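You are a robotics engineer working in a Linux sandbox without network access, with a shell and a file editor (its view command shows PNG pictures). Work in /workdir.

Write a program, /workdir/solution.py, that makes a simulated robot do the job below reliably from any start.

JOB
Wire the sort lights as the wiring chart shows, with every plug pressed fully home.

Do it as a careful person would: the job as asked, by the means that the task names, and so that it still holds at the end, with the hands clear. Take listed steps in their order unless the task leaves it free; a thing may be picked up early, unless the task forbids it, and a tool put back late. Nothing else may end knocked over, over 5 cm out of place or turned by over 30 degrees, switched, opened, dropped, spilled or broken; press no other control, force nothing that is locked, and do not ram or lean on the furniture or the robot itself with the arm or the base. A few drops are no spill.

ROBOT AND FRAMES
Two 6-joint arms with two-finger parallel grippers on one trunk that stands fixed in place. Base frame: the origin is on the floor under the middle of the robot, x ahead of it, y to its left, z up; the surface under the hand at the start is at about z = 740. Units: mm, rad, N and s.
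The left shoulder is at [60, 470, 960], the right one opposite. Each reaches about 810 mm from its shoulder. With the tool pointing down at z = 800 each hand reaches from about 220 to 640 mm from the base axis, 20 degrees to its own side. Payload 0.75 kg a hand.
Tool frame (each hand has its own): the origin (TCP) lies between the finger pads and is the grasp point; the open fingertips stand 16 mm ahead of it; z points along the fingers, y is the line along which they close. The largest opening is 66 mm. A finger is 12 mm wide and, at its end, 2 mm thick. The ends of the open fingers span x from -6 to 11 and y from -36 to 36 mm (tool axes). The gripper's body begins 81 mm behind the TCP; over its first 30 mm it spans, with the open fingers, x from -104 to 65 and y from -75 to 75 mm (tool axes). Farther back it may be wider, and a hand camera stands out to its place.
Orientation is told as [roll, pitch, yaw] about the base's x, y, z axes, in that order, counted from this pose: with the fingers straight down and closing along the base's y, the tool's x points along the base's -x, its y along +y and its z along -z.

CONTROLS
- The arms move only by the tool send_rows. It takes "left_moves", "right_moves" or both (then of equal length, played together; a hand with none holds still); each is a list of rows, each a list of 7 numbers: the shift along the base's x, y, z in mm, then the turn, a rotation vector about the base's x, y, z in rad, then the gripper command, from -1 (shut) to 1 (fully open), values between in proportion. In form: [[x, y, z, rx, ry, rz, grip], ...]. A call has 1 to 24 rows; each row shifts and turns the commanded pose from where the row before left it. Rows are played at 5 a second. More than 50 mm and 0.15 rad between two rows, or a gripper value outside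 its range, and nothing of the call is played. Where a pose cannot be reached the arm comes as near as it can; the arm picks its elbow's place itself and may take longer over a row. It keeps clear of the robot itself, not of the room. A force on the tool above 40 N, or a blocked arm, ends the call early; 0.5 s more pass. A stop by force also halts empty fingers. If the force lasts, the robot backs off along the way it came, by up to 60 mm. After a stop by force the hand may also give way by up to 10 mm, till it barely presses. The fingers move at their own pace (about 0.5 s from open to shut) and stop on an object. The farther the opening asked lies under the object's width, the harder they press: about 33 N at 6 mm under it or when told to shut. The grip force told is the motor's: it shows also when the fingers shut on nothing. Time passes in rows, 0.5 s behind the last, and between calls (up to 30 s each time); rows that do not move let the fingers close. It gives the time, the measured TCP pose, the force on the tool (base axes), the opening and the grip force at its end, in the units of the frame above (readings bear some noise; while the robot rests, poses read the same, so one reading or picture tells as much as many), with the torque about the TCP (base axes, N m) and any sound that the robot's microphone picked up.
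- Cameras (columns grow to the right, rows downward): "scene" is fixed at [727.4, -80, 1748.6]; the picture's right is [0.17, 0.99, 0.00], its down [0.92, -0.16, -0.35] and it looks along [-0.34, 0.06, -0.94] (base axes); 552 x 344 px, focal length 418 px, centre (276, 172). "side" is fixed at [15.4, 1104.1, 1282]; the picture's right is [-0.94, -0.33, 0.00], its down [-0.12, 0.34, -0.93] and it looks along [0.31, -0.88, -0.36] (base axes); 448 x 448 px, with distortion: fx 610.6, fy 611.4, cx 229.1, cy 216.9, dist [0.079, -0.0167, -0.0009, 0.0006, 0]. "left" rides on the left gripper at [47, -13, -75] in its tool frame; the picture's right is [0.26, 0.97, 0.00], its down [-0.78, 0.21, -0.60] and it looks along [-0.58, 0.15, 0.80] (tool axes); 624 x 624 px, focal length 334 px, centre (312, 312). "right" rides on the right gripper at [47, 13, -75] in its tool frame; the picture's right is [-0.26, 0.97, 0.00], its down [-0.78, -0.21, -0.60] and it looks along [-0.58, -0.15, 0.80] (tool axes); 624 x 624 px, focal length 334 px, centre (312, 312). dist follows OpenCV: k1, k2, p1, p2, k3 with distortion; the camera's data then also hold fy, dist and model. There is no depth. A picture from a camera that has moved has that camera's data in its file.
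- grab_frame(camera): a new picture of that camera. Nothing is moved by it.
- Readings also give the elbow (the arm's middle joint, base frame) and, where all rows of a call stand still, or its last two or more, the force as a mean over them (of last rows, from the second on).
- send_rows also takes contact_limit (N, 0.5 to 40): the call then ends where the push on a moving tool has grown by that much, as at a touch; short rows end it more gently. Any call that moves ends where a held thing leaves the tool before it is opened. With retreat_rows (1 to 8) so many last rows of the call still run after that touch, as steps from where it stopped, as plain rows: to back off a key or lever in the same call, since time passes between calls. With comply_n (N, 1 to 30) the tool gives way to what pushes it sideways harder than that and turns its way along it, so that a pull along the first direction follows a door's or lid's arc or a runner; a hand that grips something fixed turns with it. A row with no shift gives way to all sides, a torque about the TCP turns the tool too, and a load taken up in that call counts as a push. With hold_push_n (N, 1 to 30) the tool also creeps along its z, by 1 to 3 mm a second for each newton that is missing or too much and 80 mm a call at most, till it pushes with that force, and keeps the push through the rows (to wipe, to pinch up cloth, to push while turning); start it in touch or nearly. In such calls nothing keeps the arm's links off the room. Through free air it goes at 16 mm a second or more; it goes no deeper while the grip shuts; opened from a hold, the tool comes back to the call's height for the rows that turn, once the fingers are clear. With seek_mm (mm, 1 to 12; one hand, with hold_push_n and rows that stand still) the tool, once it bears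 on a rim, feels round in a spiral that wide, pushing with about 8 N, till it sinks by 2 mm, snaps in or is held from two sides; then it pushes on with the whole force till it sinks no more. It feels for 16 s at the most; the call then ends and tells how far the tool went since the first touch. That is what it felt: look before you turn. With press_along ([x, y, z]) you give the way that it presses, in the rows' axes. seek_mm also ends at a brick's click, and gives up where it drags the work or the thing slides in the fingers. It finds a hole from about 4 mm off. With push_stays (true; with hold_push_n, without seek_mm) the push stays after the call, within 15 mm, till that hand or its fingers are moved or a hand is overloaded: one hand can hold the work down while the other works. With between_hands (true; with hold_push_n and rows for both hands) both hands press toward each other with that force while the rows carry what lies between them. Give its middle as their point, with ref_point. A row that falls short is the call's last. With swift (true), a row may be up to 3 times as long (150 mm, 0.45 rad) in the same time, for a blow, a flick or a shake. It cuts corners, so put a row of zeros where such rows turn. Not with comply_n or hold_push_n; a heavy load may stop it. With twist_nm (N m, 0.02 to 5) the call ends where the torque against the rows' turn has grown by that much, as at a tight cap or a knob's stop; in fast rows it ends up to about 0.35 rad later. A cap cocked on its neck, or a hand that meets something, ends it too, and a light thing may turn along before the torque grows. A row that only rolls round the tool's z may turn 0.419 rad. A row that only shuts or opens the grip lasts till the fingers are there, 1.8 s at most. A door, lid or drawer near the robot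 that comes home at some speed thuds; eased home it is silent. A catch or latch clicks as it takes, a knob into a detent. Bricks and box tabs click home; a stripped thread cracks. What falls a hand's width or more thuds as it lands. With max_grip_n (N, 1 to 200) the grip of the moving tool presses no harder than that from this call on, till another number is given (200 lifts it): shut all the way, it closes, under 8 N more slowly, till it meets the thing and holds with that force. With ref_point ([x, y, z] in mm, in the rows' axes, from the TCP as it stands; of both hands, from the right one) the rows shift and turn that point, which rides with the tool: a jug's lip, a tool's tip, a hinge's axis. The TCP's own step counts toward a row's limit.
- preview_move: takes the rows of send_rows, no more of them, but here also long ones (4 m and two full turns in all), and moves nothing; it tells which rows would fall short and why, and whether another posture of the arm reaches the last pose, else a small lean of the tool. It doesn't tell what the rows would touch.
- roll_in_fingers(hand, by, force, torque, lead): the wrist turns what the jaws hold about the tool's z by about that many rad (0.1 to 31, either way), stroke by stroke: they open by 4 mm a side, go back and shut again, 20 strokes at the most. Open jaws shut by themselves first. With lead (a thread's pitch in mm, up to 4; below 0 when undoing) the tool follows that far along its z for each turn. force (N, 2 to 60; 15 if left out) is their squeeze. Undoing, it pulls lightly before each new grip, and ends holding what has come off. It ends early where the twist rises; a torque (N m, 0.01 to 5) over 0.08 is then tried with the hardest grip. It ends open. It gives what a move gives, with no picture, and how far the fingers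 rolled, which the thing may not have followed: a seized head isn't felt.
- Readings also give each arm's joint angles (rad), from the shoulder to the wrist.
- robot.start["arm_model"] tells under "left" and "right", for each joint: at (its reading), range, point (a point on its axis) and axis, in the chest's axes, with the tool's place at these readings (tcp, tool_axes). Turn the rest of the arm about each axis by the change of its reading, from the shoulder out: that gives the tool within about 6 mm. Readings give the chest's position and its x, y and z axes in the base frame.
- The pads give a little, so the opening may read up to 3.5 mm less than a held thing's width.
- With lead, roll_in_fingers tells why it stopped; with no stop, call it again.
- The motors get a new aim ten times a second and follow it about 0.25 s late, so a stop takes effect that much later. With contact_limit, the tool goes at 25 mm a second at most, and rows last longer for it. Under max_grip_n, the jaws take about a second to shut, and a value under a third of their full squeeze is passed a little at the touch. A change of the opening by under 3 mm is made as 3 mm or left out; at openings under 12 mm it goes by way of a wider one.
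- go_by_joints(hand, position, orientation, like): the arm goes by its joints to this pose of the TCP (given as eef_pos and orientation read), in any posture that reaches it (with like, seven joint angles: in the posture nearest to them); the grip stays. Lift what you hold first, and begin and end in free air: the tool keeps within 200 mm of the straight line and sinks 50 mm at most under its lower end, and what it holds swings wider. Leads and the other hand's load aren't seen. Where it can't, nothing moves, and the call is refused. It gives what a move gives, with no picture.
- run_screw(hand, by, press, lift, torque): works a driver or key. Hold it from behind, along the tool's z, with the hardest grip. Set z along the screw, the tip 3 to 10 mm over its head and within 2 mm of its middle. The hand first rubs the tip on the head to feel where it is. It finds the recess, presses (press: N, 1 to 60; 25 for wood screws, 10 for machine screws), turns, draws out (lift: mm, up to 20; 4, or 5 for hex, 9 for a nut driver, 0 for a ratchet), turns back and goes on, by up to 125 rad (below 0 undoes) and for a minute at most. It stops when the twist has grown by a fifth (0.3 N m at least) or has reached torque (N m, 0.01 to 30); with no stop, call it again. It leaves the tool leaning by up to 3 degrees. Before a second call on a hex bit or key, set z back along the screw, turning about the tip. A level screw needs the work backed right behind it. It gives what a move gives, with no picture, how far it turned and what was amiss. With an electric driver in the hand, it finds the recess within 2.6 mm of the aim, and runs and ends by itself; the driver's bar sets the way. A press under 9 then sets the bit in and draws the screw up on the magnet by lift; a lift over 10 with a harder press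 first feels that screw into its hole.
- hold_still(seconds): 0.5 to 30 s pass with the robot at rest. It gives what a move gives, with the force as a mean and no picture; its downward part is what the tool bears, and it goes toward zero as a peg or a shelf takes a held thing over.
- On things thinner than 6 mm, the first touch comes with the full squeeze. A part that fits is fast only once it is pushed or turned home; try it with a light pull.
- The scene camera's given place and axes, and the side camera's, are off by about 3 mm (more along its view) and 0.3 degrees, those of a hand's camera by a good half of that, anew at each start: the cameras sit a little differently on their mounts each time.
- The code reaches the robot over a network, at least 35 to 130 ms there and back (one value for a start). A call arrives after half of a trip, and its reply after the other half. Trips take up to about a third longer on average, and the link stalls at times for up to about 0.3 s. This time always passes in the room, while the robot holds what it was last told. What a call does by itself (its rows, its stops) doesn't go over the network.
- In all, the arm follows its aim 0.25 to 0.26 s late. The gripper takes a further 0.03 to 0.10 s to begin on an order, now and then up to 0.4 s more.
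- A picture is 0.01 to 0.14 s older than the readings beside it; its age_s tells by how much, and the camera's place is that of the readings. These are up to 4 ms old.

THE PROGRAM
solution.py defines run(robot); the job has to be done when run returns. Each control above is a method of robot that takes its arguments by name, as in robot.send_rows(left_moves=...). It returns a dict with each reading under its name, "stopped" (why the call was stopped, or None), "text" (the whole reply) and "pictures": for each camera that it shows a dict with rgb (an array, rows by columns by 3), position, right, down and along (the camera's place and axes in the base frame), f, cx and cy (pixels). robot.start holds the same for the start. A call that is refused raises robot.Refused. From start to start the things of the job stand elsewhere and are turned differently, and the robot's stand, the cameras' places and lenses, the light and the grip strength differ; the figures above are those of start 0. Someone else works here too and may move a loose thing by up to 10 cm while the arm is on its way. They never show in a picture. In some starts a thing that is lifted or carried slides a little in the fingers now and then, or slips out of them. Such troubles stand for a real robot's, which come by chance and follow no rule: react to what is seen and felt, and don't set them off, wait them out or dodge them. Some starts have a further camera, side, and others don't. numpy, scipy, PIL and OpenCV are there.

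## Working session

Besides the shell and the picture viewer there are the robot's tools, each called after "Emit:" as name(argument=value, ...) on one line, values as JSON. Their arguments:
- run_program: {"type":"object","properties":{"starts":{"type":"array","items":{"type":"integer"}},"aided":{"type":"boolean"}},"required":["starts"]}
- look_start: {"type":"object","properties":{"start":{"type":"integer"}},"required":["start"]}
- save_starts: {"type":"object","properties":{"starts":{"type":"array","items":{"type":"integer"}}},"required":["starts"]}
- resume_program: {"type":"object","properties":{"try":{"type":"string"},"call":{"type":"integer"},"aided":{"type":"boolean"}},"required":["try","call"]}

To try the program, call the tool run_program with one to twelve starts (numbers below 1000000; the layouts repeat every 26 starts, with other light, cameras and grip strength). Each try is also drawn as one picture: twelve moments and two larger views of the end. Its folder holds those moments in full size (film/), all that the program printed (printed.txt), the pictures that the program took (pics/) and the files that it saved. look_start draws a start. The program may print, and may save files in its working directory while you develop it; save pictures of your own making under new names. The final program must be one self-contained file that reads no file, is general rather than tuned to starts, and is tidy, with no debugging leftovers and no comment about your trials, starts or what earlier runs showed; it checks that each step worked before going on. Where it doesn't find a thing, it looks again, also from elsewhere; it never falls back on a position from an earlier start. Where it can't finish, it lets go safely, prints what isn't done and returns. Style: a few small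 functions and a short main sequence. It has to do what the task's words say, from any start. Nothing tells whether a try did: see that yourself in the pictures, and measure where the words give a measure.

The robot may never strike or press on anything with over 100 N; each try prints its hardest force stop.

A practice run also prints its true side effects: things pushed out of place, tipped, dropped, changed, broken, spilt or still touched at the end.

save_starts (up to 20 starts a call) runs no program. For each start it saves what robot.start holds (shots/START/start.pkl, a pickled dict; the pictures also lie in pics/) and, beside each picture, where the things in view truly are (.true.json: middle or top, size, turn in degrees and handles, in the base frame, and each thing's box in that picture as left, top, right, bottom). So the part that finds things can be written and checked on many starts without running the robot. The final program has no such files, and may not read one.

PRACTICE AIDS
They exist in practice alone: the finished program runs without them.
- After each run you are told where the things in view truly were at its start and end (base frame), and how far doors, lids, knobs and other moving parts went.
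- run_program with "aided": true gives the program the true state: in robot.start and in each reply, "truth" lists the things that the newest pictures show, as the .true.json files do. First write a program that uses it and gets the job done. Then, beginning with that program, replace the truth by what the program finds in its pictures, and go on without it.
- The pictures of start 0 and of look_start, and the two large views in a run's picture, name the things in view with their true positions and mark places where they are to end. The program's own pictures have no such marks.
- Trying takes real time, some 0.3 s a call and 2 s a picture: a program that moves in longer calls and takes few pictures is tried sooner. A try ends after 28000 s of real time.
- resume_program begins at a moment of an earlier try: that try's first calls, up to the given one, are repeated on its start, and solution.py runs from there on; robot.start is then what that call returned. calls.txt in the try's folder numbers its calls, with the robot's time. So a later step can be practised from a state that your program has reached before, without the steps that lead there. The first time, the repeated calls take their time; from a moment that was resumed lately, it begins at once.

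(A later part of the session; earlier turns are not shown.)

```bash
cd /workdir && sed -n 1,420p solution.py
```

```text
"""Wire the sort lights: put the seven leads into the sockets that the chart names, and press every plug home.

The arms are soft and their readings are off, so the program first learns their errors from pictures of the row of
units, and refines them with every later picture. For each socket it then finds a plug by its colour and outline,
takes it by its sides, measures it in the fingers, feels it into the hole and presses on its back till it snaps.
At the end it looks at every plug again. Units are mm, rad and N, unless degrees are named.
"""
import contextlib
import copy
import itertools
from collections import namedtuple
from operator import attrgetter, itemgetter

import cv2
import numpy as np
from scipy.ndimage import map_coordinates
from scipy.spatial.transform import Rotation

X, Y, Z = np.eye(3)
CORNERS = np.array(list(itertools.product((-1, 1), repeat=3)), float)
COST, SCORE = itemgetter(0), attrgetter('score')


class Trouble(Exception):
    """A step did not work, and has to be made anew."""


class Lost(Trouble):
    """A plug is found nowhere on the open bench."""


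class Caught(Exception):
    """A hand cannot be got free without force, so that the job has to be left."""


MISHAPS = Trouble, ValueError, IndexError, cv2.error  # the last three come of a picture that makes no sense


def rot(vector):
    return cv2.Rodrigues(np.asarray(vector, float))[0]


def turn_of(R):
    return Rotation.from_matrix(R).as_rotvec()


def unit(vector):
    return vector / np.linalg.norm(vector)


def ramp(value, low, high):
    """0 at low, 1 at high, and in proportion between them."""
    return np.clip((value - low) / (high - low), 0, 1)


def slopes(function, x, step):
    """A function's value at x, and its Jacobian there."""
    base, steps = function(x), np.broadcast_to(step, len(x))
    return base, np.transpose([(function(x + h * e) - base) / h for e, h in zip(np.eye(len(x)), steps)])


# ---------------------------------------------------------------------------------------------------------------------
# The arms

DOWN = np.diag([-1.0, 1.0, -1.0])
UPPER_ARM, FOREARM, HAND = np.array([59.55, 0.0, 300.0]), 300.0, 199.7
LIMITS = np.array([[-3.05, -1.81, 0.04, -3.05, -1.83, -3.05], [3.05, 1.22, 3.10, 3.05, 2.19, 3.05]])
STIFFNESS = np.array([175, 200, 300, 40, 80, 16.0])  # N m per rad
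LEAD_LOW = np.array([-0.002, -0.044, -0.012, -0.004, -0.002, -0.005])  # aim less angle, while a joint turns back
LEAD_HIGH = np.array([0.002, -0.006, 0.003, 0.003, 0.006, 0.003])  # the same, while it turns on


def tool_axes(yaw=0.0, tilt=0.0, roll=0.0):
    """Fingers down, leant forward by tilt, turned by yaw and rolled about themselves (degrees)."""
    yaw, tilt, roll = np.radians([yaw, tilt, roll])
    return rot(yaw * Z) @ rot(-tilt * Y) @ DOWN @ rot(roll * Z)


def shoulder(sign):
    return np.array([60.0, -470.0 * sign, 960.0])


def parking_place(sign):
    return np.array([360.0, -440.0 * sign, 1010.0])


def forward(sign, q):
    """Tool place, tool axes and Jacobian of an arm; sign is -1 for the left one."""
    R, at, axes, points = np.eye(3), shoulder(sign), [], []
    links = 0 * Z, UPPER_ARM, FOREARM * Z, 0 * Z, 0 * Z, HAND * Z
    for angle, axis, link in zip(q, (sign * Z, Y, Y, sign * Z, Y, sign * Z), links):
        axes.append(R @ axis)
        points.append(at)
        R = R @ rot(axis * angle)
        at = at + R @ link
    return at, R, np.vstack([np.cross(axes, at - np.array(points)).T, np.transpose(axes)])


def inverse(sign, p, R):
    """The two elbow-up postures for a tool pose, or none if it is out of reach."""
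    wrist = p - HAND * R[:, 2] - shoulder(sign)
    upper, reach = np.linalg.norm(UPPER_ARM), np.linalg.norm(wrist)
    bend = (reach ** 2 - upper ** 2 - FOREARM ** 2) / (2 * upper * FOREARM)
    if abs(bend) > 0.985:
        return []
    bend, slant, heading = np.arccos(bend), np.arctan2(UPPER_ARM[0], UPPER_ARM[2]), np.arctan2(wrist[1], wrist[0])
    lift = np.arctan2(np.hypot(wrist[0], wrist[1]), wrist[2])
    lift = lift - np.arctan2(FOREARM * np.sin(bend), upper + FOREARM * np.cos(bend)) - slant
    M = (rot(heading * Z) @ rot((lift + bend + slant) * Y)).T @ R
    return [np.array([sign * heading, lift, bend + slant, sign * np.arctan2(k * M[1, 2], k * M[0, 2]),
                      k * np.arccos(np.clip(M[2, 2], -1, 1)), sign * np.arctan2(k * M[2, 1], -k * M[2, 0])])
            for k in (1, -1)]


class Arm:
    """An arm that is moved in true coordinates; its soft joints are led by what their friction and weight take."""

    def __init__(self, robot, side):
        self.robot, self.side, self.sign = robot, side, -1 if side == 'left' else 1
        self.offsets, self.shift = np.zeros(6), np.zeros(3)
        self.grip, self.aim, self.snapped, self.hindered = 1.0, None, False, False
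        self.take(robot.start)

    def take(self, reply):
        """Note the readings of a reply, and whether a plug was heard to snap in."""
        self.reply = reply
        self.q = np.delete(reply[self.side + '_joint angles'], 2)
        self.opening, self.force = reply[self.side + '_opening'], np.linalg.norm(reply[self.side + '_force'])
        sounds = [line for line in reply.get('text', '').split('\n') if line.startswith('heard')]
        self.snapped |= any('snap' in sound or 'click' in sound for sound in sounds)

    def hindrance(self, why):
        """Note that the arm was kept from its aim, and give the trouble to raise."""
        self.aim, self.hindered = None, True
        return Trouble(why)

    def forward(self, q):
        p, R, J = forward(self.sign, q + self.offsets)
        return p + self.shift, R, J

    def pose(self):
        p, R, _ = self.forward(self.q)
        return p + self.reply[self.side + '_eef_pos'] - forward(self.sign, self.q)[0], R

    def distance_to(self, q):
        return np.linalg.norm(self.pose()[0] - self.forward(q)[0])

    def postures(self, p, R):
        found = [q - self.offsets for q in inverse(self.sign, p - self.shift, R)]
        return [q for q in found if np.all((q > LIMITS[0] + 0.04) & (q < LIMITS[1] - 0.04))]

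    def solve(self, p, R, near):
        return min(self.postures(p, R), key=lambda q: np.abs(q - near).sum(), default=None)

    def straight(self, q, p, R, step=25.0):
        """Postures along a straight line from posture q to a pose; None if the wrist would have to flip."""
        a, A, _ = self.forward(q)
        shift, turn, path = p - a, turn_of(R @ A.T), [q]
        count = int(max(np.linalg.norm(shift) / step, np.linalg.norm(turn) / 0.1)) + 1
        for t in np.arange(1, count + 1) / count:
            path.append(self.solve(a + t * shift, rot(t * turn) @ A, path[-1]))
            if path[-1] is None or np.abs(path[-1] - path[-2]).max() > 0.6:
                return None
        return path[1:]

    def swing(self, q, goal, hump=0.0):
        """Postures that turn the wrist's joints evenly while the tool goes straight, or over a hump, to the goal."""
        a, b, path = self.forward(q)[0], self.forward(goal)[0], []
        count = int(max(np.linalg.norm(b - a) / 28, np.abs(goal - q).max() / 0.13)) + 1
        for t in np.arange(1, count + 1) / count:
            between, wanted = q + t * (goal - q), a + t * (b - a) + hump * np.sin(np.pi * t) * Z
            for _ in range(3):
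                p, _, J = self.forward(between)
                between[:3] += np.linalg.solve(J[:3, :3].T @ J[:3, :3] + 3000 * np.eye(3), J[:3, :3].T @ (wanted - p))
                between[2] = max(between[2], 0.5)
            path.append(between)
        return path[:-1] + [goal]

    def jump(self, q):
        """Go to a posture by the joints; False if the robot refuses."""
        aim = q + np.where(q > self.q, LEAD_HIGH, LEAD_LOW)
        p, R, _ = forward(self.sign, aim)
        try:
            self.take(self.robot.go_by_joints(hand=self.side, position=p.tolist(), like=np.insert(aim, 2, 0).tolist(),
                                              orientation=Rotation.from_matrix(R @ DOWN).as_euler('xyz').tolist()))
        except self.robot.Refused:
            return False
        if self.reply['stopped']:
            raise self.hindrance(self.reply['stopped'])
        self.aim = aim
        return True

    def send(self, rows, **options):
        moves = {self.side + '_moves': [[*map(float, row), self.grip] for row in rows]}
        try:
            self.take(self.robot.send_rows(**moves, **options))
        except self.robot.Refused as refusal:
            self.aim = None
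            raise Trouble(str(refusal)) from refusal
        if self.reply['stopped']:
            raise self.hindrance(self.reply['stopped'])

    def play(self, aims):
        """Send the rows that lead the joints' aim through these angles."""
        poses, rows = [forward(self.sign, q) for q in [self.aim, *aims]], []
        for (a, A, _), (b, B, _) in zip(poses, poses[1:]):
            row = np.r_[b - a, turn_of(B @ A.T)]
            parts = int(max(np.linalg.norm(row[:3]) / 49, np.linalg.norm(row[3:]) / 0.148)) + 1
            rows += [row / parts] * parts
        for i in range(0, len(rows), 24):
            self.send(rows[i:i + 24])
        self.aim = aims[-1]

    def guess_aim(self):
        if self.aim is None:
            self.aim = self.q + (LEAD_LOW + LEAD_HIGH) / 2

    def follow(self, path):
        """Go through these postures by rows; the aim is forgotten if the arm ends far from the last."""
        self.guess_aim()
        aims, lead = [], np.clip(self.aim - self.q, LEAD_LOW, LEAD_HIGH)
        for a, b in zip([self.q, *path], path):
            lead = np.where(b - a > 2e-4, LEAD_HIGH, np.where(b - a < -2e-4, LEAD_LOW, lead))
            aims.append(b + lead)
        self.play(aims)
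        if self.distance_to(path[-1]) > 11:
            self.aim = None

    def travel(self, path):
        """Go along a path in free air; by the joints, piece by piece, where the wrist is nearly straight."""
        bends = np.array([self.q, *path])[:, 4]
        if self.aim is not None and (bends.min() > 0.25 or bends.max() < -0.25):
            self.follow(path)
        else:
            for piece in np.array_split(np.array(path), len(path) // 7 + 1):
                if not self.jump(piece[-1]):
                    self.follow(piece)
        if self.aim is None or np.abs(self.q - path[-1]).max() > 0.25:
            self.jump(path[-1])
        if self.distance_to(path[-1]) > 30:
            raise self.hindrance('the arm has not arrived')

    def line(self, p, R, step=20.0):
        """Go straight to a pose, in rows of about this length."""
        path = self.straight(self.q, p, R, step)
        if path is None:
            raise Trouble('the hand has no straight way')
        if self.aim is not None or not self.jump(path[-1]):
            self.follow(path)
        if self.aim is None:
            raise self.hindrance('the arm has not arrived')

    def back_off(self, back, up):
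        """Draw the hand upward and, as far as its reach allows, back along its fingers, whatever it was last told."""
        p, R = self.pose()
        shifts = [up * Z - share * back * R[:, 2] for share in (1, 0.6, 0.3, 0)]
        shift = next((shift for shift in shifts if any(q[2] > 0.5 for q in self.postures(p + shift, R))), shifts[-1])
        self.aim = None
        self.send([np.r_[shift, 0 * Z] / 3] * 3)

    def creep(self, p, R):
        """Go slowly toward a pose, but not against a resistance; tells whether the way was free."""
        a, A = self.pose()
        self.aim = None
        try:
            self.send([np.r_[p - a, turn_of(R @ A.T)] / 24] * 24, contact_limit=22)
        except Trouble:
            return False
        return True

    def set_opening(self, opening):
        self.grip = float(np.clip(opening / 33 - 1, -1, 1))
        self.send([np.zeros(6)])

    def nudge(self, point, goal, R):
        """One small correction that brings a point (in tool axes) to the goal; it stirs only joints that need it."""
        a, A = self.pose()
        J, weight = self.forward(self.q)[2], np.array([1, 1, 0.5, 60, 60, 60])
        J[:3] += np.cross(J[3:].T, A @ point).T
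        J, error = J * weight[:, None], np.r_[goal - a - A @ point, turn_of(R @ A.T)] * weight
        need, lead = np.linalg.solve(J.T @ J + 300 * np.eye(6), J.T @ error), self.aim - self.q
        lead = np.where(need > 0, np.clip(lead, LEAD_HIGH - 0.002, LEAD_HIGH + 0.012),
                        np.clip(lead, LEAD_LOW - 0.012, LEAD_LOW + 0.002))
        stirred = np.abs(need) > [0.0007, 0.002, 0.002, 0.003, 0.002, 0.004]
        self.play([np.where(stirred, self.q + need + lead, self.aim + 0.5 * need)])

    def settle(self, point, goal, R, within, tries=8):
        """Correct till a point (in tool axes) is this near to the goal, seen from above."""
        for _ in range(tries):
            a, A = self.pose()
            error = a + A @ point - goal
            if np.linalg.norm(error[:2]) < within and error[2] < 1.5:
                return
            self.nudge(point, goal + np.clip(error[2], -2, 0) * Z, R)

    def push(self, point, force, aside=0 * X):
        """Bear down, or pull up, with this force at a point (in tool axes), and lean aside with that one."""
        self.guess_aim()
        _, R, J = self.forward(self.q)
        way, load = np.linalg.lstsq(J, np.r_[-Z, 0 * Z], rcond=1e-4)[0] * np.sign(force), aside - force * Z
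        lead = (LEAD_LOW + LEAD_HIGH) / 2 + (LEAD_HIGH - LEAD_LOW) / 2 * np.tanh(way / 5e-4)
        aim = self.q + lead + J.T @ np.r_[load, np.cross(R @ point, load)] / 1000 / STIFFNESS
        self.play([(self.aim + aim) / 2, aim])


# ---------------------------------------------------------------------------------------------------------------------
# Seeing the row of units; its measures are counted from the controller's middle socket

BENCH, TOP = 740.0, 782.0  # heights of the bench and of the units' tops
FRONT, BAND, BACK = -30.1, 33.8, 78.0  # x of the units' front edge, and of the coloured band behind the sockets
SLATE = (50, 62, 80)
UNITS = [  # y, width, colour of the band
    (229.9, 69.8, SLATE), (139.4, 80.2, SLATE), (0.0, 157.0, SLATE), (-142.8, 87.5, (170, 40, 40)),
    (-240.8, 87.5, (35, 65, 160)), (-338.9, 87.5, (190, 160, 20)), (-436.9, 87.5, (25, 100, 50)), (-525.8, 65.5, SLATE)]
SOCKETS = {  # y
    'POWER DC': 229.9, 'SCANNER DATA': 139.4, 'CONTROLLER DC': 50.6, 'CONTROLLER DATA': 0.0, 'CONTROLLER OUT': -50.6,
    'A IN': -120.8, 'A OUT': -164.8, 'B IN': -218.8, 'B OUT': -262.8, 'C IN': -316.9, 'C OUT': -360.9,
    'D IN': -414.9, 'D OUT': -458.9, 'BUZZER IN': -525.8}

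# The outlines of the fingers in the left hand's picture, at openings of 66 and 16 mm.
FINGERS_WIDE = np.array([[(0, 199), (209, 195), (211, 232), (-22, 624), (-22, 624)],
                         [(624, 340), (415, 254), (403, 285), (462, 624), (624, 624)]])
FINGERS_NARROW = np.array([[(0, 226), (296, 217), (294, 252), (172, 624), (0, 624)],
                           [(624, 344), (346, 234), (333, 268), (358, 624), (624, 624)]])


class View:
    """A picture, the pose of its camera, and the pixels that the fingers leave free."""

    def __init__(self, picture, side=None, opening=66.0):
        self.rgb, self.f = picture['rgb'].astype(np.float32), picture['f']
        self.centre = np.array([picture['cx'], picture['cy']]) - 0.5
        self.place = np.array(picture['position'], float)
        self.axes = Rotation.from_matrix(np.c_[picture['right'], picture['down'], picture['along']]).as_matrix()
        free = np.ones(self.rgb.shape[:2], np.uint8)
        if side:
            for finger in FINGERS_NARROW + (FINGERS_WIDE - FINGERS_NARROW) * (opening - 16) / 50:
                cv2.fillPoly(free, [finger.astype(np.int32)], 0)
        self.free = free[:, ::-1].copy() if side == 'right' else free
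        self.masks, self.bench, self.change = {}, None, None

    def project(self, points, change=None):
        place, axes = (self.place, self.axes) if change is None else self.moved(change)
        local = (points - place) @ axes
        return self.centre + self.f * local[..., :2] / np.maximum(local[..., 2:], 1.0)

    def moved(self, change):
        return self.place + change[:3], rot(change[3:]) @ self.axes

    def shows(self, points):
        """Which of these points are in plain sight, from not too far aside."""
        sights = points - self.place
        steep = -sights[..., 2] > np.hypot(sights[..., 0], sights[..., 1])
        return steep & (sample(self.free, self.project(points)) > 0)

    def on_plane(self, pixels, z):
        rays = np.c_[(pixels - self.centre) / self.f, np.ones(len(pixels))] @ self.axes.T
        return self.place + rays * (z - self.place[2]) / np.minimum(rays[:, 2:], -0.01)

    def from_above(self, image, xs, ys, z):
        """The image laid on a level plane (rows along x, columns along y), and where it is valid."""
        plane = np.stack([*np.meshgrid(xs, ys, indexing='ij'), np.full((len(xs), len(ys)), z)], -1)
        grid = self.project(plane).astype(np.float32)
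        return cv2.remap(image, grid, None, cv2.INTER_LINEAR), cv2.remap(self.free, grid, None, cv2.INTER_NEAREST) > 0


def sample(image, pixels):
    return map_coordinates(image, [pixels[..., 1], pixels[..., 0]], order=1, cval=0.0)


def blur(image, sigma):
    return cv2.GaussianBlur(image, (0, 0), sigma)


def segment(a, b, normal, count):
    share = (np.arange(count)[:, None] + 0.5) / count
    return a * (1 - share) + b * share, np.tile(normal, (count, 1))


def rectangle(middle, deep, wide, count):
    sides = [segment(middle + k * a * u / 2 - (b / 2 - 1) * v, middle + k * a * u / 2 + (b / 2 - 1) * v, k * u, count)
             for k in (1, -1) for a, u, b, v in ((deep, X, wide, Y), (wide, Y, deep, X))]
    return [np.vstack(part) for part in zip(*sides)]


def socket_outline(name):
    if name.endswith('DC'):
        angle = np.arange(12) * np.pi / 6
        normals = np.c_[np.cos(angle), np.sin(angle), 0 * angle]
        return 3.3 * normals + SOCKETS[name] * Y, normals
    return rectangle(SOCKETS[name] * Y, 5.8 if name.endswith('DATA') else 9.2, 13.2, 4)


def row_edges():
    """Points on the edges of sockets, display and units, and their normals, which point from dark to light."""
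    parts = [socket_outline(name) for name in SOCKETS]
    points, normals = rectangle(58.2 * X, 25.1, 80.7, 6)
    parts.append((points, -normals))
    for y, width, _ in UNITS:
        right, left = (y - width / 2 + 4) * Y, (y + width / 2 - 4) * Y
        parts.append(segment(BAND * X + right, BAND * X + left, -X, 14))
        parts.append(segment(FRONT * X + right, FRONT * X + left, X, 4))
        for k in (1, -1):
            side = (y + k * width / 2) * Y
            parts.append(segment((FRONT + 4) * X + side, (BAND - 3) * X + side, -k * Y, 4))
    return [np.vstack(part) for part in zip(*parts)]


def features(rgb):
    """Local contrast and two colour differences, none of which depends much on the light."""
    logs = np.log(rgb + 12)
    red, green, blue = logs.transpose(2, 0, 1)
    layers = np.dstack([logs.min(2), red - green, (red + green) / 2 - blue]).astype(np.float32)
    return np.clip(layers - blur(layers, 8), -0.5, 0.5)


def match_row(view, xs, ys):
    """How well the row of units fits with the middle of its controller at each of these places (2 mm apart)."""
    pattern = np.full((70, 440, 3), (70, 100, 85), np.float32)
    front, band, back = (round((x + 44) / 2) for x in (FRONT, BAND, BACK))
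```

```bash
cd /workdir && sed -n 420,900p solution.py
```

```text
    front, band, back = (round((x + 44) / 2) for x in (FRONT, BAND, BACK))
    for y, width, colour in UNITS:
        columns = slice(round((y - width / 2 + 590) / 2), round((y + width / 2 + 590) / 2))
        pattern[front:band, columns], pattern[band:back, columns] = (160, 165, 175), colour
    for y in SOCKETS.values():
        cv2.circle(pattern, (round((y + 590) / 2), 22), 2, (20, 20, 20), -1)
    xs, ys = np.arange(xs[0] - 44, xs[-1] + 95, 2), np.arange(ys[0] - 590, ys[-1] + 289, 2)
    seen, valid = view.from_above(view.rgb, xs, ys, TOP)
    seen = features(np.where(valid[..., None], seen, seen[valid].mean(0) if valid.any() else 0)) * valid[..., None]
    return cv2.matchTemplate(seen, features(pattern), cv2.TM_CCORR)


def locate_row(pictures):
    """The middle of the controller, from the fixed camera and, less sharply, from the hands' cameras."""
    xs, ys, score = np.arange(420, 660, 2), np.arange(-100, 500, 2), 0
    for name, side, doubt in (('scene', None, 3), ('left', 'left', 9), ('right', 'right', 9)):
        match = match_row(View(pictures[name], side), xs, ys)
        score = score + blur(cv2.dilate(match, np.ones((doubt, doubt))), doubt / 2)
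    i, j = np.unravel_index(score.argmax(), score.shape)
    return xs[i], ys[j]


def find_edges(view, image, pixels, normals, span, either_way=False):
    """Where the image rises most steeply along each normal within span pixels, and how steeply."""
    steps = np.arange(-span, span + 0.1, 0.5)
    track = pixels[:, None] + steps[:, None] * normals[:, None]
    values = np.stack([sample(layer, track) for layer in np.atleast_3d(image).transpose(2, 0, 1)], -1)
    slope = values[:, 2:] - values[:, :-2]
    slope = np.linalg.norm(slope, axis=2) if either_way else slope[..., 0]
    best = np.clip(np.argmax(slope * np.exp(-0.7 * (steps[1:-1] / span) ** 2), 1), 1, slope.shape[1] - 2)
    a, b, c = (slope[np.arange(len(best)), best + k] for k in (-1, 0, 1))
    shift = steps[best + 1] + 0.5 * np.clip(0.5 * (a - c) / np.minimum(a - 2 * b + c, -1e-6), -1, 1)
    return shift, np.where(sample(view.free, track).min(1) > 0, b, 0.0)


def image_normals(view, points, normals, change):
    """Level edges in the picture: their pixels and normals."""
    pixels = view.project(points, change)
    along = view.project(points + np.cross(Z, normals), change) - pixels
    outward = view.project(points + normals, change) - pixels
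    across = along[:, ::-1] * [-1, 1] / (np.linalg.norm(along, axis=1, keepdims=True) + 1e-9)
    return pixels, across * np.sign(np.sum(across * outward, 1, keepdims=True))


def fit_row(view, points, normals, prior, change):
    """Correct the camera's pose till the edges fit; gives how many agree of how many, the change and its spread."""
    grey = blur(np.log(view.rgb.min(2) + 20), 0.8)
    shown = sample(view.free, view.project(points, change)) > 0
    points, normals, weight = points[shown], normals[shown], np.linalg.inv(prior)
    if len(points) < 30:
        return 0, len(points), change, prior
    for span in (12, 10, 8, 6, 5, 4, 3, 3):
        pixels, across = image_normals(view, points, normals, change)
        shift, strength = find_edges(view, grey, pixels, across, span)
        _, J = slopes(lambda c: np.sum((view.project(points, c) - pixels) * across, 1), change, [0.1] * 3 + [1e-4] * 3)
        step, clear = np.zeros(6), ramp(strength, 0, 0.12) ** 2
        for _ in range(4):
            trust = clear / (1 + ((shift - J @ step) / (span / 5)) ** 2) / (span / 2.5) ** 2
            spread = np.linalg.inv(J.T @ (J * trust[:, None]) + weight)
            step = spread @ (J.T @ (trust * shift) - weight @ change)
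        change = change + step
    return int(np.sum((np.abs(shift - J @ step) < 1) & (strength > 0.05))), len(points), change, spread


class Survey:
    """A Kalman filter for the row's place and heading and, for each arm, the errors of joints, shoulder and camera."""
    ARM_SPREAD = np.r_[np.radians([0.8, 0.5, 0.5, 2, 2, 2]), [1.5] * 3, [1.5] * 3, [0.003] * 3]
    PICTURE_SPREAD = np.r_[[0.8] * 3, [0.004] * 3]

    def __init__(self, x, y):
        self.state = np.r_[x, y, TOP, 0.0, np.zeros(30)]
        self.spread = np.diag(np.r_[8, 8, 0.5, 0.004, self.ARM_SPREAD, self.ARM_SPREAD] ** 2)
        self.edges = row_edges()

    def errors(self, sign, state=None):
        return (self.state if state is None else state)[4:].reshape(2, -1)[int(sign > 0)]

    def camera(self, state, sign, q, place, axes):
        """The true pose of a hand's camera that is read to have this one."""
        errors = self.errors(sign, state)
        (a, A, _), (b, B, _) = forward(sign, q), forward(sign, q + errors[:6])
        return b + errors[6:9] + B @ (A.T @ (place - a) + errors[9:12]), B @ rot(errors[12:]) @ A.T @ axes

    def point(self, offset):
        return self.state[:3] + offset @ rot(self.state[3] * Z).T

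    def register(self, view, prior, filled):
        """The change of the view's pose that makes the row fit, and its spread; None if the row is not seen well."""
        points, normals = self.edges
        bare = np.ones(len(points), bool)
        for name in filled:
            bare &= np.linalg.norm(points - SOCKETS[name] * Y, axis=1) > 12
        starts = [np.zeros(6)]
        if np.trace(prior[3:, 3:]) > 0.012 ** 2:
            near = np.arange(-30, 31, 2)
            match = match_row(view, self.state[0] + near, self.state[1] + near)
            i, j = np.unravel_index(match.argmax(), match.shape)
            starts.append(np.r_[-near[i], -near[j], np.zeros(4)])
        fits = [fit_row(view, self.point(points[bare]), normals[bare], prior, start) for start in starts]
        agree, shown, change, spread = max(fits, key=itemgetter(0))
        if agree < max(25, 0.4 * shown) or change @ np.linalg.solve(prior, change) > 50:
            return None, None
        return change, spread

    def update(self, view, sign, q, filled):
        """Learn from a view and set its pose by the kinematics; gives what change of it the row still asks for."""
        def relative(state):
            place, axes = self.camera(state, *read)
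            back = rot((self.state[3] - state[3]) * Z)
            return np.r_[self.state[:3] + back @ (place - state[:3]), turn_of(back @ axes @ view.axes.T)]

        read = sign, q, view.place, view.axes
        view.place, view.axes = self.camera(self.state, *read)
        _, H = slopes(relative, self.state, 1e-4)
        prior = H @ self.spread @ H.T + np.diag(self.PICTURE_SPREAD ** 2)
        change, spread = self.register(view, prior, filled)
        if change is None:
            return None
        (place, axes), before = view.moved(change), self.state
        gain = self.spread @ H.T @ np.linalg.inv(prior)
        self.state, self.spread = self.state + gain @ change, self.spread - gain @ (prior - spread) @ gain.T
        view.place, view.axes = self.camera(self.state, *read)
        onward = rot((self.state[3] - before[3]) * Z)
        return np.r_[self.state[:3] + onward @ (place - before[:3]) - view.place, turn_of(onward @ axes @ view.axes.T)]


# ---------------------------------------------------------------------------------------------------------------------
# Seeing the plugs

# Length, width and thickness of each kind of plug's body, and of its metal shell.
BODY = {'link': (28.0, 17.0, 14.0), 'scanner': (30.0, 18.0, 13.0), 'power': (30.0, 13.0, 13.0)}
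SHELL = {'link': (13.0, 11.7, 8.0), 'scanner': (9.0, 12.0, 4.5), 'power': (10.0, 5.5, 5.5)}
CORD = ((4, 3.2), (6, 2.9), (11, 2.2), (14, 2.2), (17, 2.2))  # distance behind the body, and radius there


class Plug:
    """The middle of a plug body's front face, and its axes: toward the tip, along its width, along its thickness."""

    def __init__(self, kind, place, axes, score=0.0, view=None):
        self.kind, self.place, self.axes, self.score, self.view = kind, place, axes, score, view

    def at(self, local):
        return self.place + local @ self.axes.T

    def moved(self, change):
        """The plug shifted, and turned about its middle, in its own axes."""
        pivot = -BODY[self.kind][0] / 2 * X
        axes = self.axes @ rot(change[3:6])
        return Plug(self.kind, self.at(pivot + change[:3]) - axes @ pivot, axes, self.score, self.view)

    def carried(self, p, R):
        return Plug(self.kind, p + R @ self.place, R @ self.axes, self.score)

    def middle(self):
        return self.at(-BODY[self.kind][0] / 2 * X)

    def tip(self):
        return self.at(SHELL[self.kind][0] * X)

    def level_axes(self):
        return rot(np.arctan2(self.axes[1, 0], self.axes[0, 0]) * Z)

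    def lowest(self):
        body = self.at((CORNERS - X) * BODY[self.kind] / 2 - 1.5 * CORNERS)
        shell = self.at((CORNERS + X) * SHELL[self.kind] / 2 - CORNERS)
        return min(body[:, 2].min() - 1.5, shell[:, 2].min() - 1)


def same_place(a, b, within):
    return np.linalg.norm((a.middle() - b.middle())[:2]) < within


def apart_from(plugs, others, within=15):
    """Those of these plugs that are at the place of none of the others."""
    return [plug for plug in plugs if not any(same_place(plug, other, within) for other in others)]


def bench_colour(view):
    logs = np.log(view.rgb[view.free > 0] + 6)
    return np.median(logs[(logs[:, 1] - logs[:, 0] > 0.12) & (logs[:, 1] > logs[:, 2] - 0.05)], 0)


def lead_mask(view, kind):
    """How much each pixel looks like a lead of this kind; colours are taken against the bench's green."""
    if kind in view.masks:
        return view.masks[kind]
    red, green, blue = (np.log(blur(view.rgb, 0.8) + 6) - view.bench).transpose(2, 0, 1)
    warm, cold = red - green - 0.23, blue - green - 0.12
    orange = ramp(-cold / np.maximum(warm, 0.05), 0.35, 0.65)
    if kind == 'link':
        mask = ramp(warm, 0.08, 0.32) * orange
    elif kind == 'power':
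        mask = ramp(warm, 0.2, 0.55) * (1 - orange)
    else:
        grey = ramp(warm + 0.6 * cold, -0.2, -0.08) * ramp(warm, 0.25, 0.1) * ramp(cold, 0.32, 0.18)
        mask = grey * ramp(green + 0.18 * view.axes[2, 2], 0.05, -0.2)  # faces seen from above are lit more brightly
    return view.masks.setdefault(kind, (mask * view.free).astype(np.float32))


def trace_cord(view, plug):
    """Pixels along the cord that leaves a plug, as far as it can be followed; it goes straight on at crossings."""
    mask, length = blur(lead_mask(view, plug.kind), 1.0), BODY[plug.kind][0]
    back, at = view.project(plug.at(np.outer([-length + 2, -length - 3], X)))
    step, heading, path = np.linalg.norm(at - back), np.arctan2(*(at - back)[::-1]), [at]
    turns = np.linspace(-0.7, 0.7, 21)
    for _ in range(70):
        ways = step * np.c_[np.cos(heading + turns), np.sin(heading + turns)]
        support = sample(mask, path[-1] + ways[:, None] * np.arange(0.5, 2.6, 0.5)[:, None]).mean(1)
        best = np.argmax(support - 0.4 * turns ** 2)
        if support[best] < 0.2:
            break
        heading += turns[best]
        path.append(path[-1] + ways[best])


def cord_behind(view, plug):
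    """The plug, turned end for end if a cord leaves only what was taken for its front."""
    turned = plug.moved(np.r_[0 * X, np.pi * Z])
    return turned if len(trace_cord(view, plug)) < 5 and len(trace_cord(view, turned)) > 11 else plug


def plug_pattern(kind, angle, pitch):
    """A filter for a body of the lead's colour with a cord behind it, and nothing such beside or before it."""
    length, width, thickness = BODY[kind]
    front = length / 2 + (7 if kind == 'scanner' else 0)
    a, b = np.meshgrid(*[np.arange(-22, 23) * pitch] * 2, indexing='ij')
    along, aside = a * np.cos(angle) + b * np.sin(angle), np.abs(b * np.cos(angle) - a * np.sin(angle))
    parts = ((1.0, (np.abs(along) < length / 2 - 1) & (aside < (width + thickness) / 4 - 1.5)),
             (-0.7, (np.abs(along) < length / 2) & (aside > width / 2 + 3) & (aside < width / 2 + 9)),
             (-0.35, (along > front + 3) & (along < front + 13) & (aside < 4)),
             (-0.35, (along < -length / 2 - 4) & (along > -length / 2 - 12) & (aside > 6) & (aside < 11)),
             (0.35, (along < -length / 2 - 2) & (along > -length / 2 - 18) & (aside < 2.5)))
    return sum(weight * part / part.sum() for weight, part in parts).astype(np.float32)


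def spot_plugs(view, kind, xs, ys):
    """The plugs of one kind that lie about level on this part of the bench."""
    z, length, angles = BENCH + 9, BODY[kind][0], np.radians(np.arange(0, 360, 10))
    mask, valid = view.from_above(lead_mask(view, kind) ** 2, xs, ys, z)
    scores = np.array([cv2.filter2D(mask, -1, plug_pattern(kind, angle, xs[1] - xs[0])) for angle in angles])
    best, found = scores.max(0) * cv2.erode(valid.astype(np.uint8), np.ones((19, 19))), []
    while best.max() > 0.92 and len(found) < 12:
        i, j = np.unravel_index(best.argmax(), best.shape)
        axes = rot(angles[scores[:, i, j].argmax()] * Z)
        place = np.array([xs[i], ys[j], z]) + axes[:, 0] * length / 2
        found.append(cord_behind(view, Plug(kind, place, axes, float(best[i, j]), view)))
        for x, y, _ in found[-1].at(np.outer([-10, -length, -length - 12], X)):
            best[np.hypot(*np.meshgrid(xs - x, ys - y, indexing='ij')) < 13] = 0
    return found


def box_outline(view, plug, corners, radius):
    """Points (in the plug's axes), picture normals and radii on the outline of a rounded box; and its hull."""
    pixels = view.project(plug.at(corners))
    hull = cv2.convexHull(pixels.astype(np.float32), returnPoints=False).ravel()
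    found = []
    for i, j in zip(hull, np.roll(hull, 1)):
        along = pixels[j] - pixels[i]
        if np.linalg.norm(along) > 5:
            normal = unit(along[::-1] * [-1, 1])
            normal *= np.sign(normal @ (pixels[i] - pixels.mean(0)))
            shares = np.linspace(0.06, 0.94, int(np.clip(np.linalg.norm(along) / 4, 3, 14)))
            found += [(corners[i] + t * (corners[j] - corners[i]), normal, radius) for t in shares]
    return found, pixels[hull].astype(np.float32)


def outline(view, plug):
    """Outline points, normals and radii of body, cord and shell, and which of them belong to the shell."""
    def unhidden(parts):
        margin = 1.6 * view.f / np.linalg.norm(plug.place - view.place) + 2
        return [part for part in parts
                if cv2.pointPolygonTest(hull, view.project(plug.at(part[0])).tolist(), True) < -margin]

    body, shell = np.array(BODY[plug.kind]), np.array(SHELL[plug.kind])
    found, hull = box_outline(view, plug, (CORNERS - X) * body / 2 - 1.6 * CORNERS, 1.6)
    ends = view.project(plug.at(np.array([0 * X, -body[0] * X])))
    normal = unit((ends[1] - ends[0])[::-1] * [-1, 1] + 1e-6)
    found += unhidden((-(body[0] + back) * X, k * normal, radius) for back, radius in CORD for k in (1, -1))
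    if plug.kind == 'power':
        metal = [(ahead * X, k * normal, shell[1] / 2) for ahead in np.linspace(2, 8, 5) for k in (1, -1)]
    else:
        metal = box_outline(view, plug, (CORNERS + X) * (shell - 1.5 * X) / 2 - 0.2 * CORNERS, 0.2)[0]
        metal = [part for part in metal if abs(part[1] @ normal) > 0.7]
    points, normals, radii = map(np.array, zip(*found, *unhidden(metal)))
    return points, normals, radii, np.arange(len(points)) >= len(found)


class Silhouette:
    """A plug's outline in one view, and the edges that the picture has near it."""

    def __init__(self, view, plug):
        self.view, self.scale = view, view.f / np.linalg.norm(plug.place - view.place)
        self.mask, self.colour = -blur(lead_mask(view, plug.kind), 0.7), blur(np.sqrt(view.rgb), 0.7)

    def pixels(self, plug, sway):
        points = plug.at(self.points)
        radii = self.radii * self.view.f / np.linalg.norm(points - self.view.place, axis=1)
        return self.view.project(points) + self.normals * radii[:, None] + sway

    def search(self, plug, sway, span):
        """Find the edges of the lead's colour within span mm; with no span, any edge that is very near."""
        self.points, self.normals, self.radii, metal = outline(self.view, plug)
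        pixels = self.pixels(plug, sway)
        if span:
            shift, strength = find_edges(self.view, self.mask, pixels, self.normals, max(round(span * self.scale), 3))
            self.trust = ramp(strength, 0, 0.15) ** 2 * ~metal
        else:
            shift, strength = find_edges(self.view, self.colour, pixels, self.normals, 2.5, True)
            self.trust = ramp(strength, 0, 0.5) ** 2
        self.edges = pixels + shift[:, None] * self.normals
        self.width = np.full(len(shift), max(span * self.scale / 3, 0.6))

    def misfit(self, plug, sway):
        return np.sum((self.pixels(plug, sway) - self.edges) * self.normals, 1)


def fit_plug(views, start, doubts):
    """Fit a plug's outline to its pictures, of which all but the last may sway a little; the last gives the score.

    doubts(plug) tells how far a pose goes against what is known besides, in standard deviations.
    """
    def misfit(x):
        plug, pairs = start.moved(x), list(zip(shapes, x[6:].reshape(-1, 2)))
        sways = [sway / (shape.scale * (0.01 if shape is shapes[-1] else 1.5)) for shape, sway in pairs]
        return np.concatenate([shape.misfit(plug, sway) for shape, sway in pairs] + [doubts(plug)] + sways)

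    shapes, x = [Silhouette(view, start) for view in views], np.zeros(6 + 2 * len(views))
    damping = np.diag(np.r_[[0.01] * 3, [10] * 3, np.zeros(len(x) - 6)])
    for span in (5.0, 4.0, 3.0, 2.0, 1.4, 0.0, 0.0):
        for shape, sway in zip(shapes, x[6:].reshape(-1, 2)):
            shape.search(start.moved(x), sway, span)
        trust, width = np.concatenate([(shape.trust, shape.width) for shape in shapes], 1)
        miss, J = slopes(misfit, x, 1e-3)
        step = np.zeros(len(x))
        for _ in range(4):
            left = (miss + J @ step)[:len(trust)]
            weight = np.r_[trust / (1 + (left / width) ** 2) / (1.5 * width) ** 2, np.ones(len(miss) - len(trust))]
            step = -np.linalg.solve(J.T @ (J * weight[:, None]) + damping, J.T @ (weight * miss))
        x = x + step
    plug, agreement = start.moved(x), np.sqrt(trust) * np.exp(-(left / 0.9) ** 2)
    plug.score = float(agreement[-len(shapes[-1].trust):].mean() - 0.003 * np.sum(np.square(doubts(plug))))
    plug.view = views[-1]
    return plug


def fit_lying(views, seen):
    """The full pose of a plug that rests on the bench: flat or on its side, level or with its tip down."""
    def doubts(plug):
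        return [(plug.lowest() - BENCH) / 2.0, plug.axes[2, 0] / 0.3, plug.axes[2, 1] * plug.axes[2, 2] / 0.2]

    sight, fits = unit(seen.middle() - views[0].place), []
    rolls = (0.0,) if seen.kind == 'power' else (0.0, np.pi / 2)
    backs = (0, 6) if seen.kind == 'scanner' else (0,)  # the shell of a grey plug may have been taken for its body
    for roll, pitch, back in itertools.product(rolls, (0.0, 0.35), backs):
        start = Plug(seen.kind, 0 * X, seen.level_axes() @ rot(pitch * Y) @ rot(roll * X))
        start.place = seen.middle() - start.middle() - back * seen.axes[:, 0]
        start.place = start.place + sight * (BENCH - start.lowest()) / sight[2]
        fits.append(fit_plug(views, start, doubts))
    return max(fits, key=lambda plug: plug.score - 0.05 * abs(plug.axes[2, 1]))


def fit_near(view, expected, spread, starts):
    """The pose of a plug that is expected here; spread is in its own axes, starts are changes to try from."""
    def doubts(plug):
        return np.r_[(plug.middle() - expected.middle()) @ expected.axes, turn_of(expected.axes.T @ plug.axes)] / spread

    return max((fit_plug([view], expected.moved(np.array(start, float)), doubts) for start in starts), key=SCORE)


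# ---------------------------------------------------------------------------------------------------------------------
# Moving and looking about the bench

HAND_SLICES = (  # z, and the x and y of points on the hand, in tool axes
    (-10, (-10, 10), (-22, 22)), (-35, (-16, 16), (-32, 32)), (-60, (-22, 22), (-42, 0, 42)),
    (-81, (-32, 32), (-75, -38, 0, 38, 75)), (-111, (-32, 32), (-75, 0, 75)), (-170, (-40, 40), (-40, 40)),
    (-72, (65,), (-25, 25)), (-100, (65,), (-25, 25)),
    (-81, (-104, -80, -55), (-22, 0, 22)), (-120, (-104, -70), (-22, 22)))
HAND_POINTS = np.array([(x, y, z) for z, xs, ys in HAND_SLICES for x in xs for y in ys], float)
FIXTURES = [  # boxes from the controller's middle socket: bench, units, their lamps, chart
    ((-900, -900, -200), (900, 900, BENCH - TOP)), ((FRONT, -560, -50), (BACK, 266, 0)),
    ((BAND, -560, -50), (BACK, 266, 26)), ((115, -600, -50), (400, 400, 300))]
TRUNK = np.array([(-300, -610, 0), (187, 610, 845)])


def roomy(q):
    """Whether a posture leaves every joint some way to go."""
    return q[1] < 1.13 and 0.6 < q[2] < 2.85 and max(abs(q[3]), abs(q[5])) < 2.9


def strain(q):
    """How poor a posture is: nearly stretched, nearly folded, or with the wrist nearly straight or wound up."""
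    stretched, wound = max(ramp(q[1], 1.0, 1.13), ramp(q[2], 0.9, 0.6)), ramp(max(abs(q[3]), abs(q[5])), 2.3, 2.9)
    return 3 * stretched + 3 * ramp(q[2], 2.55, 2.85) + 3 * ramp(abs(q[4]), 0.45, 0.15) + 2 * wound


def detour(arm, a, b):
    """The cost of going between two postures, with the turning that the tool does beyond need."""
    def angle(A, B):
        return np.arccos(np.clip((np.sum(A * B) - 1) / 2, -1, 1))

    turns = [arm.forward(a + t * (b - a))[1] for t in (0, 0.25, 0.5, 0.75, 1)]
    return 0.2 * np.abs(b - a)[3:].sum() + 1.5 * (sum(map(angle, turns, turns[1:])) - angle(turns[0], turns[-1]))


def route(arm, poses, start=None):
    """Cost and postures of the cheapest way through a list of poses, each with its choices of (place, axes, cost)."""
    def onward(way, q, cost):
        total, path = way
        return total + cost + (detour(arm, path[-1], q) if path else 0), path + [q]

    ways = [(0.0, [] if start is None else [start])]
    for choices in poses:
        options = [(q, cost + 0.5 * strain(q)) for p, R, cost in choices for q in arm.postures(p, R) if roomy(q)]
        ways = [min((onward(way, *option) for way in ways), key=COST) for option in options]
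        if not ways:
            return np.inf, []
    return min(ways, key=COST)


def patch(middle, deep, wide):
    """A grid of points round a place."""
    shares = np.linspace(-1, 1, 7)
    return np.array([middle + a * deep * X + b * wide * Y for a in shares for b in shares])


class Cell:
    """The two arms, and what is known of the bench."""

    def __init__(self, robot):
        self.robot = robot
        self.arms = [Arm(robot, 'left'), Arm(robot, 'right')]
        self.survey = Survey(*locate_row(robot.start['pictures']))
        self.busy = list(self.arms)  # the arms that are not parked
        self.seated = {}  # the sockets that hold a plug, and whether that was heard to snap in
        self.home = set()  # those in which it has been pressed and seen to be home
        self.loose, self.untouched = [], []  # the plugs on the bench, and those of leads that are not in work
        self.expected = None  # where the loose plug of the lead in work should lie
        self.tried, self.turnovers = [], 0  # the grasps so far, and how often a plug was tipped over
        self.eyes = {arm.side: View(robot.start['pictures'][arm.side], arm.side) for arm in self.arms}  # in tool axes
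        for arm in self.arms:
            (p, R), eye = arm.pose(), self.eyes[arm.side]
            eye.place, eye.axes, eye.bench = (eye.place - p) @ R, R.T @ eye.axes, bench_colour(eye)

    def socket(self, name):
        return self.survey.point(SOCKETS[name] * Y)

    def bench(self, before, y):
        """The place on the bench that lies so far before the line of sockets."""
        return np.array([self.survey.state[0] - before, y, BENCH])

    def lying(self, kind, before, y, heading):
        """A plug that would lie flat at such a place, with its tip this way (degrees)."""
        return Plug(kind, self.bench(before, y) + 7 * Z, rot(np.radians(heading) * Z))

    def before_row(self, ys):
        """Those of these places across the bench that lie before the row, and not beyond its ends."""
        return [y for y in ys if -545 < y - self.survey.state[1] < 215]

    def picture(self, arm):
        """A new view from this hand; it also refines what is known of the arms' errors."""
        view = View(self.robot.grab_frame(camera=arm.side)['pictures'][arm.side], arm.side, arm.opening)
        view.bench, view.change = self.eyes[arm.side].bench, self.survey.update(view, arm.sign, arm.q, self.seated)
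        for each in self.arms:
            each.offsets, each.shift = np.split(self.survey.errors(each.sign)[:9], [6])
        return view

    def clearance(self, p, R, arches=False):
        """How far the hand, its fingertips aside, stays from fixtures, trunk and seated plugs, or their cords too."""
        reach = np.array([45, 20, 130]) if arches else np.array([7, 9, 45])
        plugs = [(SOCKETS[name] * Y - reach, SOCKETS[name] * Y + reach) for name in self.seated]
        low, high = np.transpose([*FIXTURES, TRUNK - self.survey.state[:3], *plugs], (1, 0, 2))
        points = (p + HAND_POINTS @ R.T - self.survey.state[:3])[:, None]
        outside = np.maximum(low - points, points - high)
        return (np.linalg.norm(np.maximum(outside, 0), axis=2) + np.minimum(outside.max(2), 0)).min()

    def way(self, arm, q, margin, hump=0, arches=False):
        """A path to a posture, with as small a hump as keeps the hand clear."""
        def room(path):
            return min(self.clearance(*arm.forward(each)[:2], arches) for each in path)
```

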